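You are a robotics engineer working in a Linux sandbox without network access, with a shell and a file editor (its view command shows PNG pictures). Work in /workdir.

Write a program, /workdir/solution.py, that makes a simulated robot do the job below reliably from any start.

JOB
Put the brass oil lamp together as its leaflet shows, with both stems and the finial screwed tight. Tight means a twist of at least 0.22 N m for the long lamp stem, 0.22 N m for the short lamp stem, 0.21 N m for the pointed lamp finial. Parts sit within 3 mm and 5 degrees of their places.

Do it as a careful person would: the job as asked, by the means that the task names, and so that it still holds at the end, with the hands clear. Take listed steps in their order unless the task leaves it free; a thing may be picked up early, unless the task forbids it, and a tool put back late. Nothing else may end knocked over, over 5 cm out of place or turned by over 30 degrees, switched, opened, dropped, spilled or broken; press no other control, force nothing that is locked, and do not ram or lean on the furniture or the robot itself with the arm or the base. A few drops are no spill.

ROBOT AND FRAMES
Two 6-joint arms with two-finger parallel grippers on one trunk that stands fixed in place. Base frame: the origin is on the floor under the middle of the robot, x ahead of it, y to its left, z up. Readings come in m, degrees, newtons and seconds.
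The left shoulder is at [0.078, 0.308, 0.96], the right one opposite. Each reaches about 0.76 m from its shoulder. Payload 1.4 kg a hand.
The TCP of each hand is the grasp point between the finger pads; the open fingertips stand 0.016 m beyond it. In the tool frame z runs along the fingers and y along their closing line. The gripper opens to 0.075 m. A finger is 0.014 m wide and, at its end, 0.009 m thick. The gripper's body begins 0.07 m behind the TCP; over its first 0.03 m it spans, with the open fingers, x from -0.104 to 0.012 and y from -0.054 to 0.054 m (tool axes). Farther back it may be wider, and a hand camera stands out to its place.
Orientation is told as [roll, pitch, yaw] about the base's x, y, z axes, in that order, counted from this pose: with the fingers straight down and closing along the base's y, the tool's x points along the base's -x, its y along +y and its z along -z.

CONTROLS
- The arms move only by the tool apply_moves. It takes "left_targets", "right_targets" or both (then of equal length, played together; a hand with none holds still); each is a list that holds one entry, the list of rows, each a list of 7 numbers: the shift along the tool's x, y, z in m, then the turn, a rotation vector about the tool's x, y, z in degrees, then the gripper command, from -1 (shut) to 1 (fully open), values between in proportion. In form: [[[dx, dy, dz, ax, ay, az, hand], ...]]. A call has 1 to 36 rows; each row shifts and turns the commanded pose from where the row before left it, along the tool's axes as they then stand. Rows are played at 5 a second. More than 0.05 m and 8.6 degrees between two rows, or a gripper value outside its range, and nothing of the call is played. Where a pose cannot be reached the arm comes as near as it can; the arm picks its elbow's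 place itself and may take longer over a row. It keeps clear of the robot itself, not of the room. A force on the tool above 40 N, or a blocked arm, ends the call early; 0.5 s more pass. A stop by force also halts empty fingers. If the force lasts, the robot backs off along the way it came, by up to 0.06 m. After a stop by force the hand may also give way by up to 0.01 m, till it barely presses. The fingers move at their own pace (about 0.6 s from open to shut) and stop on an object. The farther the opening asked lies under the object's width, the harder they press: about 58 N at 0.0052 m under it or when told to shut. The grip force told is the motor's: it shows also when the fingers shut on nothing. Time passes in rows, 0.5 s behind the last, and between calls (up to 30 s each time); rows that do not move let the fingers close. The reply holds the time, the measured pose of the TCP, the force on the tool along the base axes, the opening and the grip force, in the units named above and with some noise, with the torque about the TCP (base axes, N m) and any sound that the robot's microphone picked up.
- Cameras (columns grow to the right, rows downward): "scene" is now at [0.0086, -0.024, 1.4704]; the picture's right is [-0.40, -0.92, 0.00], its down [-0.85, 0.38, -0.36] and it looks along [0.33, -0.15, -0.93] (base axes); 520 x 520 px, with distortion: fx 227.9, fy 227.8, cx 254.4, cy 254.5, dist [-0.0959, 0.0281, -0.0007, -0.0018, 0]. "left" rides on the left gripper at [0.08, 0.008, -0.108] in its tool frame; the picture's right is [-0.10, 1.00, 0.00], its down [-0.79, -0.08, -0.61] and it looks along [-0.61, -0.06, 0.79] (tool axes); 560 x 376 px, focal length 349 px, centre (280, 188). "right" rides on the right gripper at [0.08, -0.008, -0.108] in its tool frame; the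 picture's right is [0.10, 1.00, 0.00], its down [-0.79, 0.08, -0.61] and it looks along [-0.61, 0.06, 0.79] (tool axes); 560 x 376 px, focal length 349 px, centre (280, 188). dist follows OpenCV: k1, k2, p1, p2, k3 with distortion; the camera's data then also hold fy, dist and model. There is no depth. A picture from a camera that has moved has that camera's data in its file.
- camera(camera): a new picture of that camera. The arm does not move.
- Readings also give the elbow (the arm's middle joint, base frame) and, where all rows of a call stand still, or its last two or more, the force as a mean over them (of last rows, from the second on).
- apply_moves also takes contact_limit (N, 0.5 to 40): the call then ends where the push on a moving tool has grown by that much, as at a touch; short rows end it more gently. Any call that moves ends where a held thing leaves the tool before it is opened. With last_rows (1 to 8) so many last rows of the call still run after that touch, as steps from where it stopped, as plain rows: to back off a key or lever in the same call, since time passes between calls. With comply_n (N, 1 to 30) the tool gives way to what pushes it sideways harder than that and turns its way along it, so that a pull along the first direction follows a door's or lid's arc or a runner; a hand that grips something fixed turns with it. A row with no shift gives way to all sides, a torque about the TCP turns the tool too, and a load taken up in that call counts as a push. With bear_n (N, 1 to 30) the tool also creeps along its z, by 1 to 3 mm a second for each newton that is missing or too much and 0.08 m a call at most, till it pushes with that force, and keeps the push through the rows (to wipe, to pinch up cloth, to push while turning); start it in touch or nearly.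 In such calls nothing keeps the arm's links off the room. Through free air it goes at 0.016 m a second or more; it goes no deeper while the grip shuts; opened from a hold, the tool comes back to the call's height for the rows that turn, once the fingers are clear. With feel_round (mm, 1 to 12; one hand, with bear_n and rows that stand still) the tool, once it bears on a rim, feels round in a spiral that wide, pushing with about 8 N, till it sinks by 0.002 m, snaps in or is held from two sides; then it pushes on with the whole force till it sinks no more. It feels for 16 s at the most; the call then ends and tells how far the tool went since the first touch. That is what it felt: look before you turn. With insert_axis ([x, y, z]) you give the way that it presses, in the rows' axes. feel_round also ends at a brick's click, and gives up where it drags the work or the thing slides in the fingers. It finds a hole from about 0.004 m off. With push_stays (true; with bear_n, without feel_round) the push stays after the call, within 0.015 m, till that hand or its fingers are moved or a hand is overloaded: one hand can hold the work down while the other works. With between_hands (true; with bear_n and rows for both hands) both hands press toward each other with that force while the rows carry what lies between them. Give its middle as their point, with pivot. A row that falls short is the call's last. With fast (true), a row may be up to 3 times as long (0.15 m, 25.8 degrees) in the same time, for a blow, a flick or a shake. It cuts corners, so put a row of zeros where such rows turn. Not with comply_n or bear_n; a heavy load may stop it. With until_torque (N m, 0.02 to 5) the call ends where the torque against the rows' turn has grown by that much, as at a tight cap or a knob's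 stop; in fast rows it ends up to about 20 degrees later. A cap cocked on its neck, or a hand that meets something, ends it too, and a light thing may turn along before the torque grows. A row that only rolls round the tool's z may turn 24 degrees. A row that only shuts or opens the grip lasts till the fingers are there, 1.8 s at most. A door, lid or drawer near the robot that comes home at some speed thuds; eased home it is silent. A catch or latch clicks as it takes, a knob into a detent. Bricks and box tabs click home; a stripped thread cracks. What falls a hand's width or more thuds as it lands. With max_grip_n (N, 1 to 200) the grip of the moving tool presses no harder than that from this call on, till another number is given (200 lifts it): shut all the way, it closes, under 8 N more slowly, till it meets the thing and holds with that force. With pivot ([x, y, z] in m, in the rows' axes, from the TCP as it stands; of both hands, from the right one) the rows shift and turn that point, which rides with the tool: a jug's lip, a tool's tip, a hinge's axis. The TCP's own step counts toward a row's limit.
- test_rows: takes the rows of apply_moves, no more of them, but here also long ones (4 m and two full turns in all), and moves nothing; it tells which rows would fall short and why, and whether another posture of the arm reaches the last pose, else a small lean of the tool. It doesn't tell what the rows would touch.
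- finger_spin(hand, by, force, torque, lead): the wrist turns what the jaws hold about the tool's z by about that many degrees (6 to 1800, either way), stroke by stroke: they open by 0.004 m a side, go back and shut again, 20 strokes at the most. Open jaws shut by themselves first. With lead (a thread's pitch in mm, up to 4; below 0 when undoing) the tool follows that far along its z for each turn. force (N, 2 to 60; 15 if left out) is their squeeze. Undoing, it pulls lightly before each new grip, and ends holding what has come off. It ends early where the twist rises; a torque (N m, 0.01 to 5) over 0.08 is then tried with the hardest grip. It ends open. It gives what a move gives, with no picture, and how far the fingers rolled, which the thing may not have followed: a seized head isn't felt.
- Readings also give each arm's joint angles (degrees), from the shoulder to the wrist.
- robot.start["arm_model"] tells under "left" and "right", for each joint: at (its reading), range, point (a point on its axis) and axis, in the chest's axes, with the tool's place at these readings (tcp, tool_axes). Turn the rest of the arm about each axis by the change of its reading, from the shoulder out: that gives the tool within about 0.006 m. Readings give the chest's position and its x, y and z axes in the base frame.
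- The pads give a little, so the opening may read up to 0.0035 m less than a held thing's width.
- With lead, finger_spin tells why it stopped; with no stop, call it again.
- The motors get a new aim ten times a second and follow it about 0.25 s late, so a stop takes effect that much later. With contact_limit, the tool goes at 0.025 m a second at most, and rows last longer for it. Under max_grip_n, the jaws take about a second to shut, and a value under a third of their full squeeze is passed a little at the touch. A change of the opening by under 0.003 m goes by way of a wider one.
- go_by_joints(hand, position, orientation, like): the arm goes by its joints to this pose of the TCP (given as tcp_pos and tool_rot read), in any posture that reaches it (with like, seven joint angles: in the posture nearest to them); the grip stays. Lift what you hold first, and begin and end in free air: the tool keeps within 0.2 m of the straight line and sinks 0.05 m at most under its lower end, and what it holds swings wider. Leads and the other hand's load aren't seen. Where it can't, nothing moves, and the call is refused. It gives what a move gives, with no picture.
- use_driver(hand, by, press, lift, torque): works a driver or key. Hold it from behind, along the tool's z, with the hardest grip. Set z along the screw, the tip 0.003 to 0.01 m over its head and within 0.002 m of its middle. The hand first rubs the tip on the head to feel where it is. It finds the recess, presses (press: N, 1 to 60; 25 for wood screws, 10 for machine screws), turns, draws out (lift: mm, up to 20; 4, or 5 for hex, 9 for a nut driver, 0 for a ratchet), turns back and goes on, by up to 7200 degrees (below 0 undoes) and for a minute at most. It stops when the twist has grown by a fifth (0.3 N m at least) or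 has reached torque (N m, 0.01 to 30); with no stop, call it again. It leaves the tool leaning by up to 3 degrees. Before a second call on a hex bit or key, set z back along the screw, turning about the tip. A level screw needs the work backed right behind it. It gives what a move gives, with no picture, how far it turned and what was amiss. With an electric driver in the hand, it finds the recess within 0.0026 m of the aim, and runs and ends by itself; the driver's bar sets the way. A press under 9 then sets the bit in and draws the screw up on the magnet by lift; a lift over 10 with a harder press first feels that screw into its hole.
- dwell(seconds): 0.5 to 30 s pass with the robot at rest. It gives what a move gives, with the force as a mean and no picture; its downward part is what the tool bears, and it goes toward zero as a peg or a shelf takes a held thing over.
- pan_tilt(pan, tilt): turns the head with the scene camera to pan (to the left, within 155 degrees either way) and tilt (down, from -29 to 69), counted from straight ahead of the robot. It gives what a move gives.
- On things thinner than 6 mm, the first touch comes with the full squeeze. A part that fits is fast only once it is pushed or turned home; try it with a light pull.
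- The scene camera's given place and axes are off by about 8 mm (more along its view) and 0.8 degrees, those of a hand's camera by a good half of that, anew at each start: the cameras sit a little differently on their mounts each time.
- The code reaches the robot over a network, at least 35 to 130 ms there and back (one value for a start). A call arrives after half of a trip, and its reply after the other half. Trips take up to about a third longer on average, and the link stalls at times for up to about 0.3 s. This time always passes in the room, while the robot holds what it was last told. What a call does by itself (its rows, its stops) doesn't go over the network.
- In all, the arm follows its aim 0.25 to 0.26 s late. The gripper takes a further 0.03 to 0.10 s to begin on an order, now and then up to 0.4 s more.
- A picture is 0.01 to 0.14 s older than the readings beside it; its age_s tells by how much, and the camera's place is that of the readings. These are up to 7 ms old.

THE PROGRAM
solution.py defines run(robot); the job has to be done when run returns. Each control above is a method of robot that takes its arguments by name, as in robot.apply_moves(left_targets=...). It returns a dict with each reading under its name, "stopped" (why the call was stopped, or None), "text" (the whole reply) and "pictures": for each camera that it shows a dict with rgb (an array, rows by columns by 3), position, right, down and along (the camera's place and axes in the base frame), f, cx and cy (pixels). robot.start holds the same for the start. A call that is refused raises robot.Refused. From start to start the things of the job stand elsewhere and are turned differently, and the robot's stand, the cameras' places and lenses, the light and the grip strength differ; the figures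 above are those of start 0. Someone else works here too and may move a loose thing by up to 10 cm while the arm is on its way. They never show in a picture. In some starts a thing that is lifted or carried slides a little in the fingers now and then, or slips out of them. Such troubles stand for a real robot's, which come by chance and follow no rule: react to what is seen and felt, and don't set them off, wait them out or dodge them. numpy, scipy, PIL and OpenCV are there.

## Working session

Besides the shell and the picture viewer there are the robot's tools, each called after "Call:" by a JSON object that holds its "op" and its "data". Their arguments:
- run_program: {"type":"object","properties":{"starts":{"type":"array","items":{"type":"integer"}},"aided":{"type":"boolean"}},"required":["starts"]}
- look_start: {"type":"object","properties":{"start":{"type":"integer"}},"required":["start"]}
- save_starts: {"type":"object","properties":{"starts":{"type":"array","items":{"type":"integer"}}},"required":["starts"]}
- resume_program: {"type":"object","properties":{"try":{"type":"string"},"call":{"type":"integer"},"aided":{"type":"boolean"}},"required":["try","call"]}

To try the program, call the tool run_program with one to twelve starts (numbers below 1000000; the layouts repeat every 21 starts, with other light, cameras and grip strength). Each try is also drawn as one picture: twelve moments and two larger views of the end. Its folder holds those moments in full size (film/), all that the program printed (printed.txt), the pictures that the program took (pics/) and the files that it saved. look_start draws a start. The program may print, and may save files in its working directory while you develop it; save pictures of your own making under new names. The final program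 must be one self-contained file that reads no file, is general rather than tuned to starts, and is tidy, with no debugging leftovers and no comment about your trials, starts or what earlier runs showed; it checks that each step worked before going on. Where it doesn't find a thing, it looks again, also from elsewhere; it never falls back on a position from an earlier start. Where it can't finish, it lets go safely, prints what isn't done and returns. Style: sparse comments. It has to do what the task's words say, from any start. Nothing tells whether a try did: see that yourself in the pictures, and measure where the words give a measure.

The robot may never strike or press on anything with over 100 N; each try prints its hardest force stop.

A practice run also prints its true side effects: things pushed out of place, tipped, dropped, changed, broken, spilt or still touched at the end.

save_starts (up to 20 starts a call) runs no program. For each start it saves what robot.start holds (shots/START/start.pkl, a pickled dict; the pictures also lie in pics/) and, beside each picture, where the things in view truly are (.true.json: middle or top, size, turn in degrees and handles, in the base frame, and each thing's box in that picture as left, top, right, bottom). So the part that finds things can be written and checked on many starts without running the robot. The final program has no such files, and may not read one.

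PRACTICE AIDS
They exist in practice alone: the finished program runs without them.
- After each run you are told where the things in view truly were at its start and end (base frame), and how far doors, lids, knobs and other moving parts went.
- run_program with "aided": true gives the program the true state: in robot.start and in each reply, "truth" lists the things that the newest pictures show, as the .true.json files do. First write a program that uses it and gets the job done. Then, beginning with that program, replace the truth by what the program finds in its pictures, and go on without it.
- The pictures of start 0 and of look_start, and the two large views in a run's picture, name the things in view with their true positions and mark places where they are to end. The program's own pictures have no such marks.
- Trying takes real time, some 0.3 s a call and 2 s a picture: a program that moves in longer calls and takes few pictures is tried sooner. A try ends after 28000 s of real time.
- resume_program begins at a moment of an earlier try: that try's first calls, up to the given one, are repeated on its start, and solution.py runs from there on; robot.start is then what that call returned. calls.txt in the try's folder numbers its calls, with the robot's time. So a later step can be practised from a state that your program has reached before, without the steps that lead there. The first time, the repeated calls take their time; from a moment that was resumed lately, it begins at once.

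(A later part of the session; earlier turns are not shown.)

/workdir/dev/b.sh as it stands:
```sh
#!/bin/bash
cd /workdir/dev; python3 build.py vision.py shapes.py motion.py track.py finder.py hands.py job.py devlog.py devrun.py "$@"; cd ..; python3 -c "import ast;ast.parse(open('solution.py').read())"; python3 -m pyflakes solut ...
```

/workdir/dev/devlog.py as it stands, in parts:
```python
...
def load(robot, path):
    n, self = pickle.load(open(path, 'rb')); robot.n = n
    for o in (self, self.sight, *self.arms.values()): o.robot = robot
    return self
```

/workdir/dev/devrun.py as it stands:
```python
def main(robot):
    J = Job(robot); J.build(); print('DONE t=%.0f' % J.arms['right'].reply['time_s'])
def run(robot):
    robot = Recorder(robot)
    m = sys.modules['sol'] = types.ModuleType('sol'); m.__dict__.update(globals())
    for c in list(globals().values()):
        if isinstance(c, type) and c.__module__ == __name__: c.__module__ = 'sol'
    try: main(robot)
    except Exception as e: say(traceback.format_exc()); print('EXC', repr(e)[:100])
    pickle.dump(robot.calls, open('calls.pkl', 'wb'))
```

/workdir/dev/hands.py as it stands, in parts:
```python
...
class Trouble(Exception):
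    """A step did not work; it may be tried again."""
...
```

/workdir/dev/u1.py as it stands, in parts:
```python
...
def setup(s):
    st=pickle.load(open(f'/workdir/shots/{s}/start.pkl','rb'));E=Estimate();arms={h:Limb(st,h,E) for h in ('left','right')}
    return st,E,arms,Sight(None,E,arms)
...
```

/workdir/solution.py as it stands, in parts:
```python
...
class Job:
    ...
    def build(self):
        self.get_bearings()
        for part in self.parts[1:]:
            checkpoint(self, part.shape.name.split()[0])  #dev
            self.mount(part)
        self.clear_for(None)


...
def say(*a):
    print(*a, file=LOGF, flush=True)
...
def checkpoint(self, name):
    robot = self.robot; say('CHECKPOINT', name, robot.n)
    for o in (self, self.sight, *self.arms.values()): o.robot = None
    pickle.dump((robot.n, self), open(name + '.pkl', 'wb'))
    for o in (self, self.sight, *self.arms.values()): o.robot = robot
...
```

Call:
{"op": "run_program", "data": {"starts": [1,4,5,11,14,15], "aided": true}}

```text
start 1: the program ran to its end; ended at 449 s after 252 calls; force stops 0; side effects: none; picture: runs/022_start1/film.png
truly, at the start (base frame, m): lamp foot middle [0.491, -0.172, 0.773], turned 48.0 degrees; round drip dish middle [0.726, -0.169, 0.744], turned -42.0 degrees; ribbed lamp bead middle [0.605, -0.008, 0.745], turned 180.0 degrees; spouted oil dish middle [0.608, -0.314, 0.745], turned 56.0 degrees; long lamp stem middle [0.332, -0.028, 0.79], turned 131.0 degrees; short lamp stem middle [0.506, 0.046, 0.777], turned -4.0 degrees; pointed lamp finial middle [0.391, 0.013, 0.762], turned -16.0 degrees; red sweet box tuck flap middle [0.341, 0.419, 0.731], turned to -0.0 degrees (shut 90.0, open 0.0); red sweet box left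 lid wing middle [0.206, 0.434, 0.731], turned to 0.0 degrees (shut 90.0, open 0.0); red sweet box lid middle [0.28, 0.358, 0.731], turned to -0.0 degrees (shut 90.0, open 0.0); red sweet box back wall middle [0.217, 0.295, 0.731], turned to -0.0 degrees (shut 90.0, open 0.0); red sweet box right lid wing middle [0.356, 0.283, 0.731], turned to 0.0 degrees (shut 90.0, open 0.0); red sweet box right back ear middle [0.298, 0.211, 0.731], turned to 0.0 degrees (shut 90.0, open 0.0); red sweet box middle [0.152, 0.23, 0.731], turned -45.0 degrees; red sweet box right outer wall middle [0.241, 0.141, 0.731], turned to -0.0 degrees (shut 90.0, open 0.0); fennel candy box middle [-0.007, 0.552, 0.739], turned -40.0 degrees
truly, at the end (base frame, m): lamp foot middle [0.491, -0.171, 0.773], turned 48.0 degrees; round drip dish middle [0.492, -0.171, 0.79], turned -36.0 degrees; ribbed lamp bead middle [0.491, -0.171, 0.897], turned 168.0 degrees; spouted oil dish middle [0.608, -0.314, 0.745], turned 56.0 degrees; long lamp stem middle [0.491, -0.171, 0.864], turned -93.0 degrees; short lamp stem middle [0.491, -0.171, 0.961], turned 100.0 degrees; pointed lamp finial middle [0.391, 0.013, 0.762], turned -16.0 degrees; red sweet box left lid wing middle [0.206, 0.434, 0.731], turned to 0.0 degrees (shut 90.0, open 0.0); leaflet middle [0.094, 0.738, 0.863], turned -45.0 degrees; fennel candy box middle [-0.007, 0.552, 0.739], turned -40.0 degrees; red sweet box lid middle [0.28, 0.358, 0.731], turned to -0.0 degrees (shut 90.0, open 0.0); red sweet box tuck flap middle [0.341, 0.419, 0.731], turned to -0.0 degrees (shut 90.0, open 0.0); red sweet box back wall middle [0.217, 0.295, 0.731], turned to -0.0 degrees (shut 90.0, open 0.0); coconut fudge bar middle [-0.078, 0.481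, 0.738], turned -44.0 degrees; red sweet box middle [0.152, 0.23, 0.731], turned -45.0 degrees; leaflet middle [0.775, 0.052, 0.863], turned -44.0 degrees
truly, parts that move: red sweet box tuck flap turns from 90 (shut) to 0 (open) degrees: -0 at the start, -0 to -0 on the way, -0 at the end; red sweet box left lid wing turns from 90 (shut) to 0 (open) degrees: 0 at the start, 0 to 0 on the way, 0 at the end; red sweet box lid turns from 90 (shut) to 0 (open) degrees: -0 at the start, -0 to -0 on the way, -0 at the end; red sweet box back wall turns from 90 (shut) to 0 (open) degrees: -0 at the start, -0 to -0 on the way, -0 at the end; red sweet box right lid wing turns from 90 (shut) to 0 (open) degrees: 0 at the start, 0 to 0 on the way, 0 at the end; red sweet box right back ear turns from 90 (shut) to 0 (open) degrees: 0 at the start, 0 to 0 on the way, 0 at the end; red sweet box right outer wall turns from 90 (shut) to 0 (open) degrees: -0 at the start, -0 to -0 on the way, -0 at the end; red sweet box right inner wall turns from 90 (shut) to 0 (open) degrees: 0 at the start, 0 to 0 on the way, 0 at the end
EXC Refused('row 1 steps farther than a row can; nothing moved')

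start 4: the program ran to its end; ended at 17 s after 5 calls; force stops 0; side effects: none; picture: runs/022_start4/film.png
truly, at the start (base frame, m): lamp foot middle [0.493, -0.2, 0.773], turned 108.0 degrees; round drip dish middle [0.745, -0.214, 0.744], turned -122.0 degrees; ribbed lamp bead middle [0.642, -0.108, 0.745], turned -170.0 degrees; spouted oil dish middle [0.614, -0.328, 0.745], turned -19.0 degrees; long lamp stem middle [0.39, 0.08, 0.79], turned 121.0 degrees; short lamp stem middle [0.461, 0.061, 0.777], turned 175.0 degrees; pointed lamp finial middle [0.483, -0.033, 0.762], turned 119.0 degrees; red sweet box tuck flap middle [0.341, 0.419, 0.731], turned to -0.0 degrees (shut 90.0, open 0.0); red sweet box lid middle [0.28, 0.358, 0.731], turned to -0.0 degrees (shut 90.0, open 0.0); red sweet box left lid wing middle [0.206, 0.434, 0.731], turned to 0.0 degrees (shut 90.0, open 0.0); red sweet box back wall middle [0.217, 0.295, 0.731], turned to -0.0 degrees (shut 90.0, open 0.0); red sweet box right lid wing middle [0.356, 0.283, 0.731], turned to 0.0 degrees (shut 90.0, open 0.0); red sweet box right back ear middle [0.298, 0.211, 0.731], turned to 0.0 degrees (shut 90.0, open 0.0); red sweet box middle [0.152, 0.23, 0.731], turned -45.0 degrees; red sweet box right outer wall middle [0.241, 0.141, 0.731], turned to -0.0 degrees (shut 90.0, open 0.0); red sweet box right wall top middle [0.266, 0.115, 0.731], turned to 0.0 degrees (shut 90.0, open 0.0)
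truly, at the end (base frame, m): lamp foot middle [0.493, -0.2, 0.773], turned 108.0 degrees; round drip dish middle [0.745, -0.214, 0.744], turned -122.0 degrees; ribbed lamp bead middle [0.642, -0.108, 0.745], turned -170.0 degrees; spouted oil dish middle [0.614, -0.328, 0.745], turned -19.0 degrees; long lamp stem middle [0.39, 0.08, 0.79], turned 121.0 degrees; short lamp stem middle [0.461, 0.061, 0.777], turned 175.0 degrees; pointed lamp finial middle [0.483, -0.033, 0.762], turned 119.0 degrees; red sweet box left lid wing middle [0.206, 0.434, 0.731], turned to 0.0 degrees (shut 90.0, open 0.0); red sweet box lid middle [0.28, 0.358, 0.731], turned to -0.0 degrees (shut 90.0, open 0.0); red sweet box tuck flap middle [0.341, 0.419, 0.731], turned to -0.0 degrees (shut 90.0, open 0.0); leaflet middle [0.095, 0.738, 0.863], turned -45.0 degrees; red sweet box right inner wall middle [0.291, 0.09, 0.731], turned to 0.0 degrees (shut 90.0, open 0.0); fennel candy box middle [-0.007, 0.552, 0.739], turned -40.0 degrees; red sweet box back wall middle [0.217, 0.295, 0.731], turned to -0.0 degrees (shut 90.0, open 0.0); red sweet box right wall top middle [0.266, 0.115, 0.731], turned to 0.0 degrees (shut 90.0, open 0.0); red sweet box right front ear middle [0.17, 0.084, 0.731], turned to -0.0 degrees (shut 90.0, open 0.0)
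truly, parts that move: red sweet box tuck flap turns from 90 (shut) to 0 (open) degrees: -0 at the start, -0 to -0 on the way, -0 at the end; red sweet box lid turns from 90 (shut) to 0 (open) degrees: -0 at the start, -0 to -0 on the way, -0 at the end; red sweet box left lid wing turns from 90 (shut) to 0 (open) degrees: 0 at the start, 0 to 0 on the way, 0 at the end; red sweet box back wall turns from 90 (shut) to 0 (open) degrees: -0 at the start, -0 to -0 on the way, -0 at the end; red sweet box right lid wing turns from 90 (shut) to 0 (open) degrees: 0 at the start, 0 to 0 on the way, 0 at the end; red sweet box right back ear turns from 90 (shut) to 0 (open) degrees: 0 at the start, 0 to 0 on the way, 0 at the end; red sweet box right outer wall turns from 90 (shut) to 0 (open) degrees: -0 at the start, -0 to -0 on the way, -0 at the end; red sweet box right wall top turns from 90 (shut) to 0 (open) degrees: 0 at the start, 0 to 0 on the way, 0 at the end
EXC Trouble('no free way for the arm')

start 5: the program ran to its end; ended at 695 s after 358 calls; force stops 0; side effects: none; picture: runs/022_start5/film.png
truly, at the start (base frame, m): lamp foot middle [0.467, -0.174, 0.773], turned -124.0 degrees; round drip dish middle [0.632, -0.098, 0.744], turned -39.0 degrees; ribbed lamp bead middle [0.463, 0.127, 0.745], turned -98.0 degrees; spouted oil dish middle [0.56, -0.306, 0.745], turned -48.0 degrees; long lamp stem middle [0.339, -0.134, 0.79], turned -125.0 degrees; short lamp stem middle [0.453, -0.016, 0.777], turned 73.0 degrees; pointed lamp finial middle [0.538, 0.005, 0.762], turned -133.0 degrees; red sweet box tuck flap middle [0.306, 0.454, 0.731], turned to -0.0 degrees (shut 90.0, open 0.0); red sweet box lid middle [0.245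, 0.393, 0.731], turned to -0.0 degrees (shut 90.0, open 0.0); red sweet box right lid wing middle [0.32, 0.319, 0.731], turned to 0.0 degrees (shut 90.0, open 0.0); red sweet box left lid wing middle [0.17, 0.469, 0.731], turned to 0.0 degrees (shut 90.0, open 0.0); red sweet box back wall middle [0.181, 0.33, 0.731], turned to -0.0 degrees (shut 90.0, open 0.0); red sweet box right back ear middle [0.263, 0.247, 0.731], turned to 0.0 degrees (shut 90.0, open 0.0); red sweet box middle [0.117, 0.265, 0.731], turned -45.0 degrees; red sweet box right outer wall middle [0.206, 0.176, 0.731], turned to -0.0 degrees (shut 90.0, open 0.0); red sweet box right wall top middle [0.231, 0.151, 0.731], turned to 0.0 degrees (shut 90.0, open 0.0)
truly, at the end (base frame, m): lamp foot middle [0.467, -0.174, 0.773], turned -125.0 degrees; round drip dish middle [0.466, -0.174, 0.79], turned -43.0 degrees; ribbed lamp bead middle [0.467, -0.173, 0.897], turned -124.0 degrees; spouted oil dish middle [0.466, -0.177, 0.979], turned -28.0 degrees; long lamp stem middle [0.467, -0.174, 0.864], turned 31.0 degrees; short lamp stem middle [0.467, -0.174, 0.959], turned -143.0 degrees; pointed lamp finial middle [0.479, -0.03, 0.744], turned -29.0 degrees; red sweet box left lid wing middle [0.17, 0.469, 0.731], turned to 0.0 degrees (shut 90.0, open 0.0); red sweet box lid middle [0.245, 0.393, 0.731], turned to -0.0 degrees (shut 90.0, open 0.0); red sweet box tuck flap middle [0.306, 0.454, 0.731], turned to -0.0 degrees (shut 90.0, open 0.0); red sweet box back wall middle [0.181, 0.33, 0.731], turned to -0.0 degrees (shut 90.0, open 0.0); red sweet box right lid wing middle [0.32, 0.319, 0.731], turned to 0.0 degrees (shut 90.0, open 0.0); red sweet box middle [0.117, 0.265, 0.731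], turned -45.0 degrees; fennel candy box middle [-0.042, 0.587, 0.739], turned -40.0 degrees; red sweet box right back ear middle [0.263, 0.247, 0.731], turned to 0.0 degrees (shut 90.0, open 0.0); leaflet middle [0.059, 0.773, 0.863], turned -45.0 degrees
truly, parts that move: red sweet box tuck flap turns from 90 (shut) to 0 (open) degrees: -0 at the start, -0 to -0 on the way, -0 at the end; red sweet box lid turns from 90 (shut) to 0 (open) degrees: -0 at the start, -0 to -0 on the way, -0 at the end; red sweet box right lid wing turns from 90 (shut) to 0 (open) degrees: 0 at the start, 0 to 0 on the way, 0 at the end; red sweet box left lid wing turns from 90 (shut) to 0 (open) degrees: 0 at the start, 0 to 0 on the way, 0 at the end; red sweet box back wall turns from 90 (shut) to 0 (open) degrees: -0 at the start, -0 to -0 on the way, -0 at the end; red sweet box right back ear turns from 90 (shut) to 0 (open) degrees: 0 at the start, 0 to 0 on the way, 0 at the end; red sweet box right outer wall turns from 90 (shut) to 0 (open) degrees: -0 at the start, -0 to -0 on the way, -0 at the end; red sweet box right wall top turns from 90 (shut) to 0 (open) degrees: 0 at the start, 0 to 0 on the way, 0 at the end
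trouble: finial stopped in row 7 (right hand): the held thing left the tool; the comma
trouble: finial no free way for the arm
trouble: finial no free way for the arm
trouble: finial no free way for the arm
trouble: finial no free way for the arm
trouble: finial no free way for the arm
EXC Trouble('no free way for the arm')

start 11: the program ran to its end; ended at 366 s after 222 calls; force stops 0; side effects: none; picture: runs/022_start11/film.png
truly, at the start (base frame, m): lamp foot middle [0.459, -0.011, 0.773], turned -179.0 degrees; round drip dish middle [0.732, -0.054, 0.744], turned -46.0 degrees; ribbed lamp bead middle [0.362, 0.094, 0.745], turned 30.0 degrees; spouted oil dish middle [0.638, -0.168, 0.745], turned -148.0 degrees; long lamp stem middle [0.503, 0.208, 0.79], turned -178.0 degrees; short lamp stem middle [0.583, 0.125, 0.777], turned -22.0 degrees; pointed lamp finial middle [0.512, -0.157, 0.762], turned -39.0 degrees; red sweet box right inner wall middle [0.291, 0.232, 0.731], turned to 0.0 degrees (shut 90.0, open 0.0); red sweet box right wall top middle [0.266, 0.257, 0.731], turned to 0.0 degrees (shut 90.0, open 0.0); red sweet box right outer wall middle [0.241, 0.282, 0.731], turned to -0.0 degrees (shut 90.0, open 0.0); red sweet box right back ear middle [0.298, 0.353, 0.731], turned to 0.0 degrees (shut 90.0, open 0.0); red sweet box right front ear middle [0.17, 0.225, 0.731], turned to -0.0 degrees (shut 90.0, open 0.0); red sweet box right lid wing middle [0.356, 0.425, 0.731], turned to 0.0 degrees (shut 90.0, open 0.0); red sweet box middle [0.152, 0.371, 0.731], turned -45.0 degrees; red sweet box back wall middle [0.217, 0.436, 0.731], turned to -0.0 degrees (shut 90.0, open 0.0); leaflet middle [0.719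, 0.237, 0.863], turned -47.0 degrees
truly, at the end (base frame, m): lamp foot middle [0.459, -0.011, 0.773], turned -179.0 degrees; round drip dish middle [0.458, -0.011, 0.79], turned -28.0 degrees; ribbed lamp bead middle [0.362, 0.094, 0.745], turned 30.0 degrees; spouted oil dish middle [0.638, -0.168, 0.745], turned -148.0 degrees; long lamp stem middle [0.459, -0.011, 0.865], turned -23.0 degrees; short lamp stem middle [0.583, 0.125, 0.777], turned -22.0 degrees; pointed lamp finial middle [0.512, -0.157, 0.762], turned -39.0 degrees; red sweet box back wall middle [0.217, 0.436, 0.731], turned to -0.0 degrees (shut 90.0, open 0.0); red sweet box left back ear middle [0.134, 0.517, 0.731], turned to 0.0 degrees (shut 90.0, open 0.0); red sweet box left lid wing middle [0.206, 0.575, 0.731], turned to 0.0 degrees (shut 90.0, open 0.0); red sweet box lid middle [0.28, 0.5, 0.731], turned to -0.0 degrees (shut 90.0, open 0.0); red sweet box middle [0.152, 0.371, 0.731], turned -45.0 degrees; red sweet box right back ear middle [0.298, 0.353, 0.731], turned to 0.0 degrees (shut 90.0, open 0.0); red sweet box left inner wall middle [0.013, 0.511, 0.731], turned to 0.0 degrees (shut 90.0, open 0.0); red sweet box tuck flap middle [0.341, 0.56, 0.731], turned to -0.0 degrees (shut 90.0, open 0.0); red sweet box right lid wing middle [0.356, 0.425, 0.731], turned to 0.0 degrees (shut 90.0, open 0.0)
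truly, parts that move: red sweet box right inner wall turns from 90 (shut) to 0 (open) degrees: 0 at the start, 0 to 0 on the way, 0 at the end; red sweet box right wall top turns from 90 (shut) to 0 (open) degrees: 0 at the start, 0 to 0 on the way, 0 at the end; red sweet box right outer wall turns from 90 (shut) to 0 (open) degrees: -0 at the start, -0 to -0 on the way, -0 at the end; red sweet box right back ear turns from 90 (shut) to 0 (open) degrees: 0 at the start, 0 to 0 on the way, 0 at the end; red sweet box right front ear turns from 90 (shut) to 0 (open) degrees: -0 at the start, -0 to -0 on the way, -0 at the end; red sweet box right lid wing turns from 90 (shut) to 0 (open) degrees: 0 at the start, 0 to 0 on the way, 0 at the end; red sweet box back wall turns from 90 (shut) to 0 (open) degrees: -0 at the start, -0 to -0 on the way, -0 at the end; red sweet box left back ear turns from 90 (shut) to 0 (open) degrees: 0 at the start, 0 to 0 on the way, 0 at the end
trouble: drip dish the lamp is out of sight
trouble: long stem the lamp is out of sight
EXC Refused('row 1 steps farther than a row can; nothing moved')

start 14: the program ran to its end; ended at 1062 s after 593 calls; force stops 0; side effects: none; picture: runs/022_start14/film.png
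truly, at the start (base frame, m): lamp foot middle [0.529, -0.156, 0.773], turned -29.0 degrees; round drip dish middle [0.765, -0.137, 0.744], turned -147.0 degrees; ribbed lamp bead middle [0.566, 0.047, 0.745], turned 50.0 degrees; spouted oil dish middle [0.643, -0.274, 0.745], turned -56.0 degrees; long lamp stem middle [0.347, 0.007, 0.79], turned -160.0 degrees; short lamp stem middle [0.453, -0.006, 0.777], turned -37.0 degrees; pointed lamp finial middle [0.426, 0.094, 0.762], turned 119.0 degrees; red sweet box right inner wall middle [0.327, 0.126, 0.731], turned to 0.0 degrees (shut 90.0, open 0.0); red sweet box right wall top middle [0.302, 0.151, 0.731], turned to 0.0 degrees (shut 90.0, open 0.0); red sweet box right outer wall middle [0.276, 0.176, 0.731], turned to -0.0 degrees (shut 90.0, open 0.0); red sweet box right front ear middle [0.206, 0.119, 0.731], turned to -0.0 degrees (shut 90.0, open 0.0); red sweet box right back ear middle [0.333, 0.247, 0.731], turned to 0.0 degrees (shut 90.0, open 0.0); red sweet box middle [0.187, 0.265, 0.731], turned -45.0 degrees; red sweet box front wall middle [0.123, 0.201, 0.731], turned to 0.0 degrees (shut 90.0, open 0.0); red sweet box right lid wing middle [0.391, 0.319, 0.731], turned to 0.0 degrees (shut 90.0, open 0.0); red sweet box back wall middle [0.252, 0.33, 0.731], turned to -0.0 degrees (shut 90.0, open 0.0)
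truly, at the end (base frame, m): lamp foot middle [0.529, -0.156, 0.773], turned -29.0 degrees; round drip dish middle [0.529, -0.156, 0.79], turned -145.0 degrees; ribbed lamp bead middle [0.529, -0.156, 0.897], turned 26.0 degrees; spouted oil dish middle [0.526, -0.16, 0.979], turned -50.0 degrees; long lamp stem middle [0.529, -0.156, 0.864], turned -30.0 degrees; short lamp stem middle [0.529, -0.156, 0.959], turned 101.0 degrees; pointed lamp finial middle [0.529, -0.156, 1.026], turned 47.0 degrees; red sweet box left lid wing middle [0.241, 0.469, 0.731], turned to 0.0 degrees (shut 90.0, open 0.0); red sweet box left back ear middle [0.169, 0.411, 0.731], turned to 0.0 degrees (shut 90.0, open 0.0); red sweet box lid middle [0.316, 0.393, 0.731], turned to -0.0 degrees (shut 90.0, open 0.0); red sweet box back wall middle [0.252, 0.33, 0.731], turned to -0.0 degrees (shut 90.0, open 0.0); fennel candy box middle [0.028, 0.587, 0.739], turned -40.0 degrees; red sweet box tuck flap middle [0.377, 0.454, 0.731], turned to -0.0 degrees (shut 90.0, open 0.0); red sweet box middle [0.187, 0.265, 0.731], turned -45.0 degrees; leaflet middle [0.13, 0.773, 0.863], turned -45.0 degrees; red sweet box right lid wing middle [0.391, 0.319, 0.731], turned to 0.0 degrees (shut 90.0, open 0.0)
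truly, parts that move: red sweet box right inner wall turns from 90 (shut) to 0 (open) degrees: 0 at the start, 0 to 0 on the way, 0 at the end; red sweet box right wall top turns from 90 (shut) to 0 (open) degrees: 0 at the start, 0 to 0 on the way, 0 at the end; red sweet box right outer wall turns from 90 (shut) to 0 (open) degrees: -0 at the start, -0 to -0 on the way, -0 at the end; red sweet box right front ear turns from 90 (shut) to 0 (open) degrees: -0 at the start, -0 to -0 on the way, -0 at the end; red sweet box right back ear turns from 90 (shut) to 0 (open) degrees: 0 at the start, 0 to 0 on the way, 0 at the end; red sweet box front wall turns from 90 (shut) to 0 (open) degrees: 0 at the start, 0 to 0 on the way, 0 at the end; red sweet box right lid wing turns from 90 (shut) to 0 (open) degrees: 0 at the start, 0 to 0 on the way, 0 at the end; red sweet box back wall turns from 90 (shut) to 0 (open) degrees: -0 at the start, -0 to -0 on the way, -0 at the end
trouble: bead stopped in row 7 (right hand): the held thing left the tool; the comma
DONE t=1062

start 15: the program ran to its end; ended at 45 s after 17 calls; force stops 0; side effects: none; picture: runs/022_start15/film.png
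truly, at the start (base frame, m): lamp foot middle [0.554, -0.174, 0.773], turned 70.0 degrees; round drip dish middle [0.779, -0.136, 0.744], turned -44.0 degrees; ribbed lamp bead middle [0.372, -0.032, 0.745], turned 54.0 degrees; spouted oil dish middle [0.713, -0.29, 0.745], turned -35.0 degrees; long lamp stem middle [0.438, 0.087, 0.79], turned -92.0 degrees; short lamp stem middle [0.708, -0.033, 0.777], turned -72.0 degrees; pointed lamp finial middle [0.466, -0.053, 0.762], turned 121.0 degrees; red sweet box right inner wall middle [0.327, 0.126, 0.731], turned to 0.0 degrees (shut 90.0, open 0.0); red sweet box right front ear middle [0.206, 0.119, 0.731], turned to -0.0 degrees (shut 90.0, open 0.0); red sweet box right wall top middle [0.302, 0.151, 0.731], turned to 0.0 degrees (shut 90.0, open 0.0); red sweet box right outer wall middle [0.276, 0.176, 0.731], turned to -0.0 degrees (shut 90.0, open 0.0); red sweet box right back ear middle [0.333, 0.247, 0.731], turned to 0.0 degrees (shut 90.0, open 0.0); red sweet box front wall middle [0.123, 0.201, 0.731], turned to 0.0 degrees (shut 90.0, open 0.0); red sweet box middle [0.187, 0.265, 0.731], turned -45.0 degrees; red sweet box back wall middle [0.252, 0.33, 0.731], turned to -0.0 degrees (shut 90.0, open 0.0); red sweet box right lid wing middle [0.391, 0.319, 0.731], turned to 0.0 degrees (shut 90.0, open 0.0)
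truly, at the end (base frame, m): lamp foot middle [0.604, -0.214, 0.773], turned 74.0 degrees; round drip dish middle [0.779, -0.136, 0.744], turned -44.0 degrees; ribbed lamp bead middle [0.372, -0.032, 0.745], turned 54.0 degrees; spouted oil dish middle [0.713, -0.29, 0.745], turned -35.0 degrees; long lamp stem middle [0.438, 0.087, 0.79], turned -92.0 degrees; short lamp stem middle [0.708, -0.033, 0.777], turned -72.0 degrees; pointed lamp finial middle [0.466, -0.053, 0.762], turned 121.0 degrees; red sweet box left lid wing middle [0.241, 0.469, 0.731], turned to 0.0 degrees (shut 90.0, open 0.0); red sweet box left back ear middle [0.169, 0.411, 0.731], turned to 0.0 degrees (shut 90.0, open 0.0); red sweet box lid middle [0.316, 0.393, 0.731], turned to -0.0 degrees (shut 90.0, open 0.0); red sweet box back wall middle [0.252, 0.33, 0.731], turned to -0.0 degrees (shut 90.0, open 0.0); fennel candy box middle [0.028, 0.587, 0.739], turned -40.0 degrees; red sweet box tuck flap middle [0.377, 0.454, 0.731], turned to -0.0 degrees (shut 90.0, open 0.0); red sweet box right inner wall middle [0.327, 0.126, 0.731], turned to 0.0 degrees (shut 90.0, open 0.0); red sweet box middle [0.187, 0.265, 0.731], turned -45.0 degrees; red sweet box right front ear middle [0.206, 0.119, 0.731], turned to -0.0 degrees (shut 90.0, open 0.0)
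truly, parts that move: red sweet box right inner wall turns from 90 (shut) to 0 (open) degrees: 0 at the start, 0 to 0 on the way, 0 at the end; red sweet box right front ear turns from 90 (shut) to 0 (open) degrees: -0 at the start, -0 to -0 on the way, -0 at the end; red sweet box right wall top turns from 90 (shut) to 0 (open) degrees: 0 at the start, 0 to 0 on the way, 0 at the end; red sweet box right outer wall turns from 90 (shut) to 0 (open) degrees: -0 at the start, -0 to -0 on the way, -0 at the end; red sweet box right back ear turns from 90 (shut) to 0 (open) degrees: 0 at the start, 0 to 0 on the way, 0 at the end; red sweet box front wall turns from 90 (shut) to 0 (open) degrees: 0 at the start, 0 to 0 on the way, 0 at the end; red sweet box back wall turns from 90 (shut) to 0 (open) degrees: -0 at the start, -0 to -0 on the way, -0 at the end; red sweet box right lid wing turns from 90 (shut) to 0 (open) degrees: 0 at the start, 0 to 0 on the way, 0 at the end
EXC Lost('the drip dish is out of reach')
```

```bash
cd /workdir/runs; for s in 1 11; do echo == $s; grep -vE "look|in hand|shut|^   h |turned" 022_start$s/log.txt | cut -c1-190 | tail -n +8 | grep -v "^    [a-z]\|^  File" | tail -32; done; for s in 4 15; do echo == $s; cut -c1-190 022_start$s/log.txt | tail -24; done
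```

```text
== 1
   TAP [-0.6  0.6  1.9] [ 0.   0.4 -3. ] [-0.9  0.3 -1.5]
   IN? [-0.1  0.2 -7.1] [-0.1 -0.6 -1.6] ([0.491, -0.172, 0.869], 102.0, 0)
screw right 35 83.18304369732503 -46.81695630267497
  [136] apply_moves stopped: stopped in row 19 (right hand): the torque grew by the amount asked; the commanded pose is now the measured one
   TWIST 0.04 [0.0, 0.3, 0.32, 0.38, 0.4, 0.5] ([0.491, -0.171, 0.864], -93.0, 0) ([0.491, -0.171, 0.773], 48.0, 0)
   seat -0.7
CHECKPOINT bead 154
pick bead right 0 35
      miss short stem [ 3.3 13. ] False
   TAP [-0.3  0.5  4.2] [-0.3  0.2 -3.3] [-0.3  0.8 -1.1]
   IN? [-0.5  0.3 -8.7] [ 3.6  2.  -1.4] ([0.491, -0.171, 0.93], 169.0, 1)
[180] seated h 0.1 t=325 tcp [ 480.8 -161.4  902.6] aim- [-0.1 -0.5 -2.2] [-0.  -0.4 -0. ] F [-0.1  0.   3.5] M [-0.09, 0.19, 0.03] op 49.6 g 56.0
   seat 0.2
CHECKPOINT short 183
pick short stem right 0 25
   TAP [-1.1  0.8  0.6] [ 0.7  1.1 -1.7] [ 1.8 -0.1 -1.1]
   TAP [0.5 0.8 5.4] [-0.2  0.7 -6.2] [ 2.7  1.6 -0.4]
   IN? [ 1.3  0.5 -8.6] [-3.6 -0.3 -0.9] ([0.491, -0.171, 0.963], -25.0, 0)
screw right 35 78.05183980465875 -41.94816019534124
Traceback (most recent call last):
Refused: row 1 steps farther than a row can; nothing moved

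== 11
CHECKPOINT long 90
pick long stem right 0 50
   TAP [ 0.9 -0.8  3.7] [ 2.4  0.1 -0.4] [-1.5 -0.4  3.7]
   TAP [0.4 0.3 3.2] [ 2.3  0.7 -0.5] [-2.5 -3.3  4.7]
   TAP [-0.9  0.2  1.9] [ 1.8 -0.4  0. ] [-2.5 -1.5  3. ]
   TAP [ 1.3 -0.7  3.2] [ 3.1 -1.2 -0.5] [-3.  -1.1  5.7]
   TAP [-4.5 -1.6  2.1] [-2.1 -0.5  0.1] [-2.2 -1.2  4.1]
   TAP [-1.1 -1.   2.2] [ 2.6 -0.4 -0.1] [-1.7 -1.   4.3]
   TAP [0.5 1.6 1.9] [ 3.6  1.8 -2.5] [ 0.1 -0.3 -0.9]
   TAP [-1.5  0.1  2.1] [3.6 0.5 0. ] [-5.1 -4.2  3.8]
TROUBLE the lamp is out of sight
  [133] apply_moves stopped: stopped in row 6 (right hand): the force on the tool changed by as much as was asked; the commanded pose now lies on the row's line, as far along as t
      miss lamp foot [0. 7.] False
pick long stem right 0 25
   TAP [0.5 1.6 4.8] [ 0.2  1.8 -0.1] [5.6 3.2 3.3]
   TAP [-0.9  0.3  2.6] [-1.4  0.  -0.2] [0.6 0.4 2.6]
   TAP [-0.8  0.   3.3] [-0.9 -0.5 -3.9] [-3.2 -3.  -2.3]
   IN? [-0.8 -0.4 -7.6] [-2.9 -1.1 -2.4] ([0.459, -0.011, 0.868], 163.0, 0)
screw right 35 101.63655660474208 -28.363443395257917
Traceback (most recent call last):
Refused: row 1 steps farther than a row can; nothing moved

== 4
[5] look right [-5.8 -6.1 -0.5] [-1.   3.3  0.3] lamp 0.84/222 drip 0.73/127 bead 0.84/54 shor 0.91/82 oil  0.79/21 fini 0.94/76 
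Traceback (most recent call last):
  File "solution.py", line 1641, in run
    try: main(robot)
         ~~~~^^^^^^^
  File "solution.py", line 1635, in main
    J = Job(robot); J.build(); print('DONE t=%.0f' % J.arms['right'].reply['time_s'])
                    ~~~~~~~^^
  File "solution.py", line 1569, in build
    self.get_bearings()
    ~~~~~~~~~~~~~~~~~^^
  File "solution.py", line 1087, in get_bearings
    self.survey(self.nearer_first(self.parts[1].body())[0])
    ~~~~~~~~~~~^^^^^^^^^^^^^^^^^^^^^^^^^^^^^^^^^^^^^^^^^^^^
  File "solution.py", line 1119, in survey
    self.room.go(arm, *arm.truly(visited[-1])[:2])
    ~~~~~~~~~~~~^^^^^^^^^^^^^^^^^^^^^^^^^^^^^^^^^^
  File "solution.py", line 1044, in go
    corners = self.route(arm, goal, 0.025 if arm.calibrated else 0.05)
  File "solution.py", line 1038, in route
    raise Trouble('no free way for the arm')
sol.Trouble: no free way for the arm

== 15
      finial mid [464.  -53.2 761.7] tilt [0. 0.] True true ([0.466, -0.053, 0.762], 121.0, 0)
CHECKPOINT drip 15
[16] look scene [ 0.7 -0.5  0.9] [ 0.1  0.1 -0.1] drip 0.93/57 long 0.80/36 bead 0.79/22 shor 0.82/28 oil  0.95/6 fini 0.96/22 
[17] look scene [ 0.2 -0.2  0.3] [ 0.  0. -0.] drip 0.93/57 long 0.80/36 bead 0.79/22 shor 0.83/28 oil  0.93/6 fini 0.96/22 
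Traceback (most recent call last):
  File "solution.py", line 1641, in run
    try: main(robot)
         ~~~~^^^^^^^
  File "solution.py", line 1635, in main
    J = Job(robot); J.build(); print('DONE t=%.0f' % J.arms['right'].reply['time_s'])
                    ~~~~~~~^^
  File "solution.py", line 1572, in build
    self.mount(part)
    ~~~~~~~~~~^^^^^^
  File "solution.py", line 1557, in mount
    self.thread(self.fetch(part), part)
                ~~~~~~~~~~^^^^^^
  File "solution.py", line 1521, in fetch
    self.make_way(part)
    ~~~~~~~~~~~~~^^^^^^
  File "solution.py", line 1514, in make_way
    raise Lost(f'the {part.shape.name} is out of reach')
sol.Lost: the drip dish is out of reach
```

```bash
cd /workdir/runs; grep -A14 "pick finial" 022_start5/log.txt | cut -c1-200; grep -A9 -m1 "left the tool" 022_start5/log.txt | cut -c1-250; echo; grep -A26 "CHECKPOINT bead" 022_start14/log.txt | cut -c1-200; grep -h "TRUE MOVE" 022_start*/log.txt | cut -c1-120; grep -hE "TWIST|tow|pressed" 022_start*/log.txt | cut -c1-200
```

```text
pick finial right 0 25
[328] look right [-0.2 -0.  -0.2] [-0.  0.  0.] fini 0.87/129 
[330] look right [-0.2 -0.1 -0.3] [-0.1  0.   0. ] fini 0.79/173 
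[332] look right [-0.1 -0.  -0. ] [-0.  0.  0.] fini 0.82/215 
[335] shut t=632 tcp [534.6   7.4 745.6] aim- [0.2 0.8 1.3] [ 0.2 -0.2 -0. ] F [-4.1 -2.2  0.3] M [-0.02, -0.05, 0.02] op 30.2 g 60.1
      in hand [-3.8  0.   0.3] lean 24.7 side -0.0 op 30.2
[337] look right [-0.  0. -0.] [-0.  0.  0.] fini 0.85/145 
      in hand [-4.2  0.1  0.1] lean 24.1 side -0.1 op 30.2
  [338] apply_moves stopped: stopped in row 7 (right hand): the held thing left the tool; the commanded pose is now the measured one
TROUBLE stopped in row 7 (right hand): the held thing left the tool; the commanded pose is now the measured one
      miss finial [ 7.9 21. ] True
[342] look scene [ 0.1  0.1 -0. ] [-0.  0. -0.] lamp 0.88/21 drip 0.79/17 ['FRESH finial']
TROUBLE no free way for the arm
      miss finial [ 7.5 20. ] True
[345] look scene [ 0.1  0.  -0. ] [-0.  0. -0.] lamp 0.91/21 drip 0.79/17 ['FRESH finial']
--
pick finial right 0 25
TROUBLE no free way for the arm
[358] look scene [ 0.3 -0.3  0.1] [0. 0. 0.] lamp 0.81/25 drip 0.92/51 bead 0.92/8 oil  0.84/32 fini 0.58/21 
pick finial right 0 25
TROUBLE no free way for the arm
Traceback (most recent call last):
  File "solution.py", line 1641, in run
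    try: main(robot)
         ~~~~^^^^^^^
  File "solution.py", line 1635, in main
    J = Job(robot); J.build(); print('DONE t=%.0f' % J.arms['right'].reply['time_s'])
                    ~~~~~~~^^
  File "solution.py", line 1572, in build
    self.mount(part)
    ~~~~~~~~~~^^^^^^
  File "solution.py", line 1566, in mount
    raise last
  File "solution.py", line 1557, in mount
  [338] apply_moves stopped: stopped in row 7 (right hand): the held thing left the tool; the commanded pose is now the measured one
TROUBLE stopped in row 7 (right hand): the held thing left the tool; the commanded pose is now the measured one
      miss finial [ 7.9 21. ] True
[342] look scene [ 0.1  0.1 -0. ] [-0.  0. -0.] lamp 0.88/21 drip 0.79/17 ['FRESH finial']
TROUBLE no free way for the arm
      miss finial [ 7.5 20. ] True
[345] look scene [ 0.1  0.  -0. ] [-0.  0. -0.] lamp 0.91/21 drip 0.79/17 ['FRESH finial']
TROUBLE no free way for the arm
      miss finial [ 7.3 20. ] True
[348] look scene [ 0. -0. -0.] [ 0.  0. -0.] lamp 0.90/21 drip 0.85/15 ['FRESH finial']

CHECKPOINT bead 184
[185] look scene [-0.   0.1 -0.1] [-0. -0.  0.] lamp 0.84/22 drip 0.90/44 bead 0.95/18 shor 0.83/27 oil  0.74/6 fini 0.92/20 
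pick bead right 0 30
[188] look right [ 0.4 -1.1 -0.7] [-0.1  0.1 -0.1] bead 0.84/120 shor 0.99/22 
[190] look right [ 0.7 -1.2 -0.5] [-0.1  0.  -0.1] bead 0.80/160 shor 0.88/27 
[192] look right [-0.2  0.1 -0.3] [-0.  0.  0.] bead 0.70/194 
[194] shut t=357 tcp [560.5  48.  747.3] aim- [-0.6  0.1  0.4] [0.1 0.1 0.1] F [-5.3 -3.1  0.7] M [0.01, 0.0, 0.05] op 48.0 g 53.8
      in hand [-2.4  0.   0.9] lean 30.0 side -0.1 op 48.0
[196] look right [-0. -0.  0.] [ 0. -0.  0.] bead 0.81/130 
      in hand [-3.   0.2  1.4] lean 31.6 side 0.1 op 48.0
  [197] apply_moves stopped: stopped in row 7 (right hand): the held thing left the tool; the commanded pose is now the measured one
TROUBLE stopped in row 7 (right hand): the held thing left the tool; the commanded pose is now the measured one
[201] look scene [0.  0.1 0.1] [-0.  0. -0.] lamp 0.86/17 drip 0.80/9 bead 0.98/18 shor 0.88/27 fini 0.93/20 ['FRESH bead']
pick bead right 5 30
[204] look right [ 0.6 -1.  -0.9] [-0.1  0.  -0.1] bead 0.80/124 shor 0.97/79 fini 0.88/48 
[206] look right [ 0.9 -0.9 -0.5] [-0.  -0.1 -0.1] bead 0.80/168 shor 0.88/82 
[208] look right [ 0.6 -0.9  0.1] [-0.  -0.  -0.1] bead 0.75/196 shor 0.56/48 
[209] shut t=375 tcp [549.3  48.3 748.2] aim- [-1.8 -0.7  0.2] [ 0.1  0.1 -0. ] F [5.9 3.4 3. ] M [0.07, -0.08, 0.05] op 48.4 g 53.8
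      in hand [-0.8 -0.   0.9] lean 29.9 side -0.1 op 48.4
[211] look right [-0.  -0.   0.1] [-0.  0.  0.] bead 0.77/141 
      in hand [-1.5  0.2  1.6] lean 30.5 side 0.6 op 48.4
[213] look right [-0.3 -0.3  0.1] [ 0.   0.1 -0.1] drip 0.89/30 long 0.94/82 bead 0.85/130 oil  0.95/18 
      in hand [-1.4  0.2  1.5] lean 31.8 side 0.5 op 47.7
[214] look scene [ 0.1  0.2 -0.1] [-0.  0.  0.] lamp 0.84/22 drip 0.87/50 long 0.81/8 bead 0.67/6 shor 0.91/27 oil  0.71/8 fini 0.92/21 
[218] look right [-0.1 -0.7  0.4] [ 0.   0.  -0.2] drip 0.93/19 long 0.95/95 bead 0.79/133 oil  0.92/12 
      in hand [-1.3  0.2  1.4] lean 32.1 side 0.6 op 47.7
   TAP [-1.1  0.5  2.3] [-1.3  0.  -5.1] [ 5.3  2.7 -1.1]
  [38] TRUE MOVE round drip dish [0.731, -0.054, 0.744] [0.71, -0.046, 0.744] 0
  [25] TRUE MOVE round drip dish [0.766, -0.136, 0.744] [0.746, -0.167, 0.744] 0
  [38] TRUE MOVE round drip dish [0.746, -0.167, 0.744] [0.717, -0.149, 0.744] 0
  [14] TRUE MOVE lamp foot [0.556, -0.176, 0.773] [0.604, -0.214, 0.773] 0
   TWIST 0.04 [0.0, 0.3, 0.32, 0.38, 0.4, 0.5] ([0.491, -0.171, 0.864], -93.0, 0) ([0.491, -0.171, 0.773], 48.0, 0)
tow [665.1 -55.8 755.5] [-30.   -0.2  -0. ] 20.338162296821565 50.0
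[24] pressed t=63 tcp [671.1 -54.8 755.4] aim- [-4.2 -2.  -4. ] [-0.5  0.8  0.3] F [-7.6 -1.6  2.7] M [0.0, -0.02, 0.0] op 0.0 g 11.7
[25] towed t=67 tcp [648.3 -54.2 759.7] aim- [-11.3  -2.7  -8.3] [-0.9  2.7  0.2] F [ 4.6  0.7 -0.2] M [-0.03, -0.08, -0.03] op 0.0 g 11.8
tow [659.8 -39.6 755.3] [-28.3  10.1  -0. ] 20.384809642666514 50.0
[37] pressed t=83 tcp [668.6 -34.6 757.4] aim- [-3.4 -2.2 -5.3] [-0.5  0.6  0.1] F [-8.7 -3.8  5.8] M [-0.01, 0.03, 0.05] op 0.0 g 11.3
[38] towed t=87 tcp [645.6 -25.3 759. ] aim- [-8.6 -1.4 -6.8] [-0.3  2.4  0.7] F [ 9.6  3.5 -1.6] M [-0.07, 0.03, 0.03] op 0.0 g 11.3
tow [ 722.6 -176.3  746.6] [-26.7 -36.2  -0. ] 8.536098512891243 50.00000000000001
[24] pressed t=66 tcp [ 728.5 -177.   747.9] aim- [-4.2 -0.5 -4.5] [-0.1  0.8 -0.1] F [-6.8 -1.5  4.5] M [-0.07, 0.06, 0.04] op 0.0 g 0.1
[25] towed t=71 tcp [ 707.6 -207.8  748.9] aim- [-9.9 -5.9 -5.5] [-1.   2.2 -0.1] F [ 8.   3.4 -2. ] M [-0.03, 0.0, -0.04] op 0.0 g 0.0
tow [ 690.  -140.9  747.4] [-39.5  21.6  -0. ] 41.260773510271626 45.00000000000001
[37] pressed t=89 tcp [ 693.3 -136.4  750.2] aim- [-3.3 -1.7 -5.7] [-0.8  1.1 -0.4] F [-8.3 -1.6  5.2] M [-0.01, -0.03, 0.01] op 0.0 g 0.3
[38] towed t=94 tcp [ 662.3 -117.2  751.3] aim- [-11.8   0.7  -6.9] [-0.4  3.4 -0.2] F [ 9.5 -0.8  0.4] M [0.06, -0.04, 0.05] op 0.0 g 0.0
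   TWIST 0.01 [0.0, 0.28, 0.34, 0.4, 0.46] ([0.529, -0.156, 0.864], -26.0, 0) ([0.529, -0.156, 0.773], -29.0, 0)
   TWIST 0.01 [0.0, 0.28, 0.32, 0.34, 0.45] ([0.529, -0.156, 0.959], 107.0, 0) ([0.529, -0.156, 0.773], -29.0, 0)
   TWIST 0.04 [0.0, 0.16, 0.2, 0.22, 0.2, 0.12, 0.08, 0.18, 0.26, 0.32, 0.34, 0.38, 0.38, 0.38, 0.36, 0.38, 0.42] ([0.529, -0.156, 1.026], 47.0, 0) ([0.529, -0.156, 0.773], -29.0, 0)
   TWIST 0.05 [0.0, 0.24, 0.46, 0.46] ([0.467, -0.174, 0.864], 31.0, 0) ([0.467, -0.174, 0.773], -124.0, 0)
   TWIST 0.05 [0.0, 0.2, 0.27, 0.3, 0.4, 0.44] ([0.467, -0.174, 0.959], -143.0, 0) ([0.467, -0.174, 0.773], -125.0, 0)
```

```bash
cd /workdir/dev; cat > c1.py <<'EOF'
import sys,pickle,numpy as np
run=sys.argv[1];a,b=int(sys.argv[2]),int(sys.argv[3]);ks=[int(k) for k in sys.argv[4].split(',')];n0=int(sys.argv[5]) if len(sys.argv)>5 else 0
calls=pickle.load(open(f'../runs/{run}/calls.pkl','rb'))
for i,(k,kw,r,tr) in enumerate(calls):
    n=i+1+n0
    if a<=n<=b:
        if k=='apply_moves': print(n,r['time_s'],r['right_tcp_pos'],r['right_tool_rot'],'F',r['right_force'],'Mz',r['right_moment'][2],'op',r['right_opening'],r['right_grasp_force'],[(tr[j]['centre'] if j==ks[0] else '',tr[j]['yaw'],tr[j]['tilt']) for j in ks if j in tr])
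        else: print(n,k,kw)
EOF
python3 c1.py 022_start14 560 590 6,4,2
```

```text
560 1020.1 [0.5247, -0.1611, 1.0216] [0.7, -44.5, 64.8] F [-7.2, 0.5, -2.9] Mz -0.07 op 0.0505 0.2 [([0.529, -0.156, 1.026], 72.0, 0), ('', 107.0, 0), ('', -27.0, 0)]
561 camera {'camera': 'right'}
562 1021.7 [0.526, -0.1592, 1.0164] [1.4, -44.3, 64.7] F [-4.5, -0.6, -1.0] Mz -0.05 op 0.0505 0.1 [([0.529, -0.156, 1.026], 72.0, 0), ('', 107.0, 0), ('', -27.0, 0)]
563 1022.9 [0.5269, -0.159, 1.0135] [2.1, -44.4, 64.3] F [1.2, -0.1, 1.5] Mz -0.03 op 0.0505 0.0 [([0.529, -0.156, 1.026], 72.0, 0), ('', 107.0, 0), ('', -27.0, 0)]
564 1024.7 [0.5282, -0.1588, 1.0139] [1.8, -44.5, 65.0] F [2.1, 0.2, 4.1] Mz -0.07 op 0.0315 26.8 [([0.529, -0.156, 1.026], 72.0, 0), ('', 107.0, 0), ('', -27.0, 0)]
565 1026.4 [0.5289, -0.1564, 1.0142] [1.5, -44.7, 49.2] F [-5.8, -1.3, -4.4] Mz -0.13 op 0.0306 25.7 [([0.529, -0.156, 1.026], 66.0, 0), ('', 107.0, 0), ('', -27.0, 0)]
566 1028.0 [0.5289, -0.1567, 1.0142] [1.5, -44.6, 49.1] F [-0.2, -0.4, -0.4] Mz -0.02 op 0.0506 0.1 [([0.529, -0.156, 1.026], 66.0, 0), ('', 107.0, 0), ('', -27.0, 0)]
567 1029.2 [0.5254, -0.1553, 1.0137] [2.0, -44.6, 35.7] F [6.1, 0.3, 2.4] Mz 0.06 op 0.0506 0.0 [([0.529, -0.156, 1.026], 66.0, 0), ('', 107.0, 0), ('', -27.0, 0)]
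568 camera {'camera': 'right'}
569 1031.0 [0.5265, -0.1565, 1.0147] [1.6, -45.0, 35.1] F [0.5, -0.1, -0.5] Mz 0.03 op 0.0506 0.1 [([0.529, -0.156, 1.026], 66.0, 0), ('', 107.0, 0), ('', -27.0, 0)]
570 1032.2 [0.5268, -0.1569, 1.0147] [1.3, -44.7, 33.1] F [5.8, 0.4, 1.7] Mz 0.07 op 0.0506 0.2 [([0.529, -0.156, 1.026], 66.0, 0), ('', 107.0, 0), ('', -27.0, 0)]
571 1033.4 [0.5266, -0.1571, 1.0139] [1.6, -44.7, 30.9] F [5.0, 0.5, 1.6] Mz 0.07 op 0.0506 0.1 [([0.529, -0.156, 1.026], 66.0, 0), ('', 107.0, 0), ('', -27.0, 0)]
572 1034.6 [0.5274, -0.1568, 1.017] [1.6, -45.2, 28.8] F [4.0, 0.6, 1.9] Mz 0.0 op 0.0506 0.1 [([0.529, -0.156, 1.026], 66.0, 0), ('', 107.0, 0), ('', -27.0, 0)]
573 1035.8 [0.527, -0.1575, 1.0156] [1.8, -45.0, 28.5] F [-5.3, -1.2, -0.2] Mz 0.01 op 0.0313 53.9 [([0.529, -0.156, 1.026], 66.0, 0), ('', 107.0, 0), ('', -27.0, 0)]
574 1037.0 [0.5268, -0.1565, 1.0157] [1.5, -45.4, 27.7] F [4.8, 0.1, 2.7] Mz 0.2 op 0.0311 54.4 [([0.529, -0.156, 1.026], 66.0, 0), ('', 107.0, 0), ('', -27.0, 0)]
575 1038.2 [0.5267, -0.1564, 1.0159] [1.4, -45.3, 26.0] F [5.3, -0.6, 1.4] Mz 0.24 op 0.0311 54.2 [([0.529, -0.156, 1.026], 64.0, 0), ('', 107.0, 0), ('', -27.0, 0)]
576 1039.4 [0.5268, -0.1563, 1.0161] [1.0, -45.1, 24.3] F [3.6, -0.9, 0.2] Mz 0.26 op 0.0311 54.1 [([0.529, -0.156, 1.026], 63.0, 0), ('', 107.0, 0), ('', -27.0, 0)]
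577 1040.5 [0.5269, -0.1565, 1.016] [0.9, -45.3, 22.9] F [5.4, -0.2, 2.2] Mz 0.24 op 0.0311 53.5 [([0.529, -0.156, 1.026], 62.0, 0), ('', 107.0, 0), ('', -27.0, 0)]
578 1041.7 [0.5272, -0.1566, 1.016] [1.2, -45.3, 20.2] F [-1.6, 0.5, -2.5] Mz 0.16 op 0.0307 54.1 [([0.529, -0.156, 1.026], 62.0, 0), ('', 106.0, 0), ('', -27.0, 0)]
579 1042.9 [0.5273, -0.1561, 1.0161] [1.0, -45.5, 17.9] F [5.9, 0.8, 1.6] Mz 0.11 op 0.0305 53.9 [([0.529, -0.156, 1.026], 62.0, 0), ('', 106.0, 0), ('', -27.0, 0)]
580 1044.1 [0.5272, -0.1564, 1.0159] [0.9, -45.3, 16.5] F [-1.9, -0.8, 0.0] Mz 0.21 op 0.0305 54.0 [([0.529, -0.156, 1.026], 62.0, 0), ('', 106.0, 0), ('', -27.0, 0)]
581 1045.2 [0.5271, -0.156, 1.0159] [0.9, -45.1, 14.7] F [-4.3, -2.8, -0.5] Mz 0.3 op 0.0305 54.0 [([0.529, -0.156, 1.026], 60.0, 0), ('', 106.0, 0), ('', -27.0, 0)]
582 1046.4 [0.5269, -0.1558, 1.0161] [0.8, -45.2, 12.9] F [3.1, -0.8, 1.7] Mz 0.36 op 0.0305 53.9 [([0.529, -0.156, 1.026], 58.0, 0), ('', 106.0, 0), ('', -27.0, 0)]
583 1047.6 [0.5267, -0.1553, 1.0162] [0.6, -45.3, 10.8] F [3.0, -2.2, -1.1] Mz 0.38 op 0.0305 53.7 [([0.529, -0.156, 1.026], 57.0, 0), ('', 106.0, 0), ('', -27.0, 0)]
584 1048.8 [0.5268, -0.1556, 1.0162] [0.7, -45.4, 9.2] F [5.3, 0.0, 2.9] Mz 0.41 op 0.0305 54.0 [([0.529, -0.156, 1.026], 55.0, 0), ('', 106.0, 0), ('', -27.0, 0)]
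585 1050.0 [0.5269, -0.1555, 1.0164] [0.7, -45.3, 7.3] F [-0.4, -2.2, -3.3] Mz 0.41 op 0.0305 54.0 [([0.529, -0.156, 1.026], 54.0, 0), ('', 105.0, 0), ('', -27.0, 0)]
586 1051.2 [0.5268, -0.1552, 1.0161] [0.7, -45.4, 5.3] F [-3.0, -4.3, -4.2] Mz 0.41 op 0.0305 54.0 [([0.529, -0.156, 1.026], 52.0, 0), ('', 104.0, 0), ('', -28.0, 0)]
587 1052.3 [0.5266, -0.1552, 1.0163] [0.7, -45.5, 3.4] F [1.9, -1.8, -2.2] Mz 0.39 op 0.0305 54.2 [([0.529, -0.156, 1.026], 50.0, 0), ('', 103.0, 0), ('', -29.0, 0)]
588 1053.5 [0.5267, -0.1551, 1.0164] [0.7, -45.2, 1.4] F [5.4, 0.7, 1.4] Mz 0.42 op 0.0305 54.1 [([0.529, -0.156, 1.026], 49.0, 0), ('', 102.0, 0), ('', -29.0, 0)]
589 1054.7 [0.5267, -0.1548, 1.0165] [0.8, -45.2, -0.7] F [-2.7, -3.9, -6.4] Mz 0.45 op 0.0305 54.0 [([0.529, -0.156, 1.026], 47.0, 0), ('', 101.0, 0), ('', -30.0, 0)]
590 1055.9 [0.528, -0.154, 1.0182] [2.2, -45.4, -3.2] F [-3.0, -2.4, -2.0] Mz 0.1 op 0.0515 0.0 [([0.529, -0.156, 1.026], 47.0, 0), ('', 101.0, 0), ('', -30.0, 0)]
```

```bash
cd /workdir/dev; python3 - <<'EOF'
s=open('devrun.py').read()
s=s.replace("J = Job(robot); J.build()","J = robot.job = Job(robot); J.build()")
s=s.replace("say(traceback.format_exc()); print('EXC', repr(e)[:100])","say('EXC', repr(e), [(f.name, f.lineno) for f in traceback.extract_tb(e.__traceback__)]); print('EXC', repr(e)[:100]); 'job' in vars(robot) and checkpoint(robot.job, 'exc')")
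open('devrun.py','w').write(s)
s=open('hands.py').read()
s=s.replace('''        raise Trouble('no free way for the arm')''','''        say('NOWAY', ends, len(vias), len(first), len(last), np.degrees(start), np.degrees(goal)); self.failed = start, goal, margin  #dev
        raise Trouble('no free way for the arm')''')
open('hands.py','w').write(s)
open('pm.py','w').write('''import sys,types,pickle,os
def post(run,name='exc'):
    os.chdir('/tmp');m=sys.modules['sol']=types.ModuleType('sol');exec(open('/workdir/solution.py').read(),m.__dict__)
    m.say=lambda *a:print(*a)
    n,J=pickle.load(open(f'/workdir/runs/{run}/{name}.pkl','rb'));return m,J
''')
EOF
./b.sh; python3 -c "
from u1 import *
st,E,arms,S=setup(0);c=arms['right'].chain;print(np.degrees(c.low),np.degrees(c.high))"
```

```text
[-148.    -88.    -11.76  -74.24  -88.   -118.  ] [173.   118.   161.24 101.76  88.   118.  ]
```

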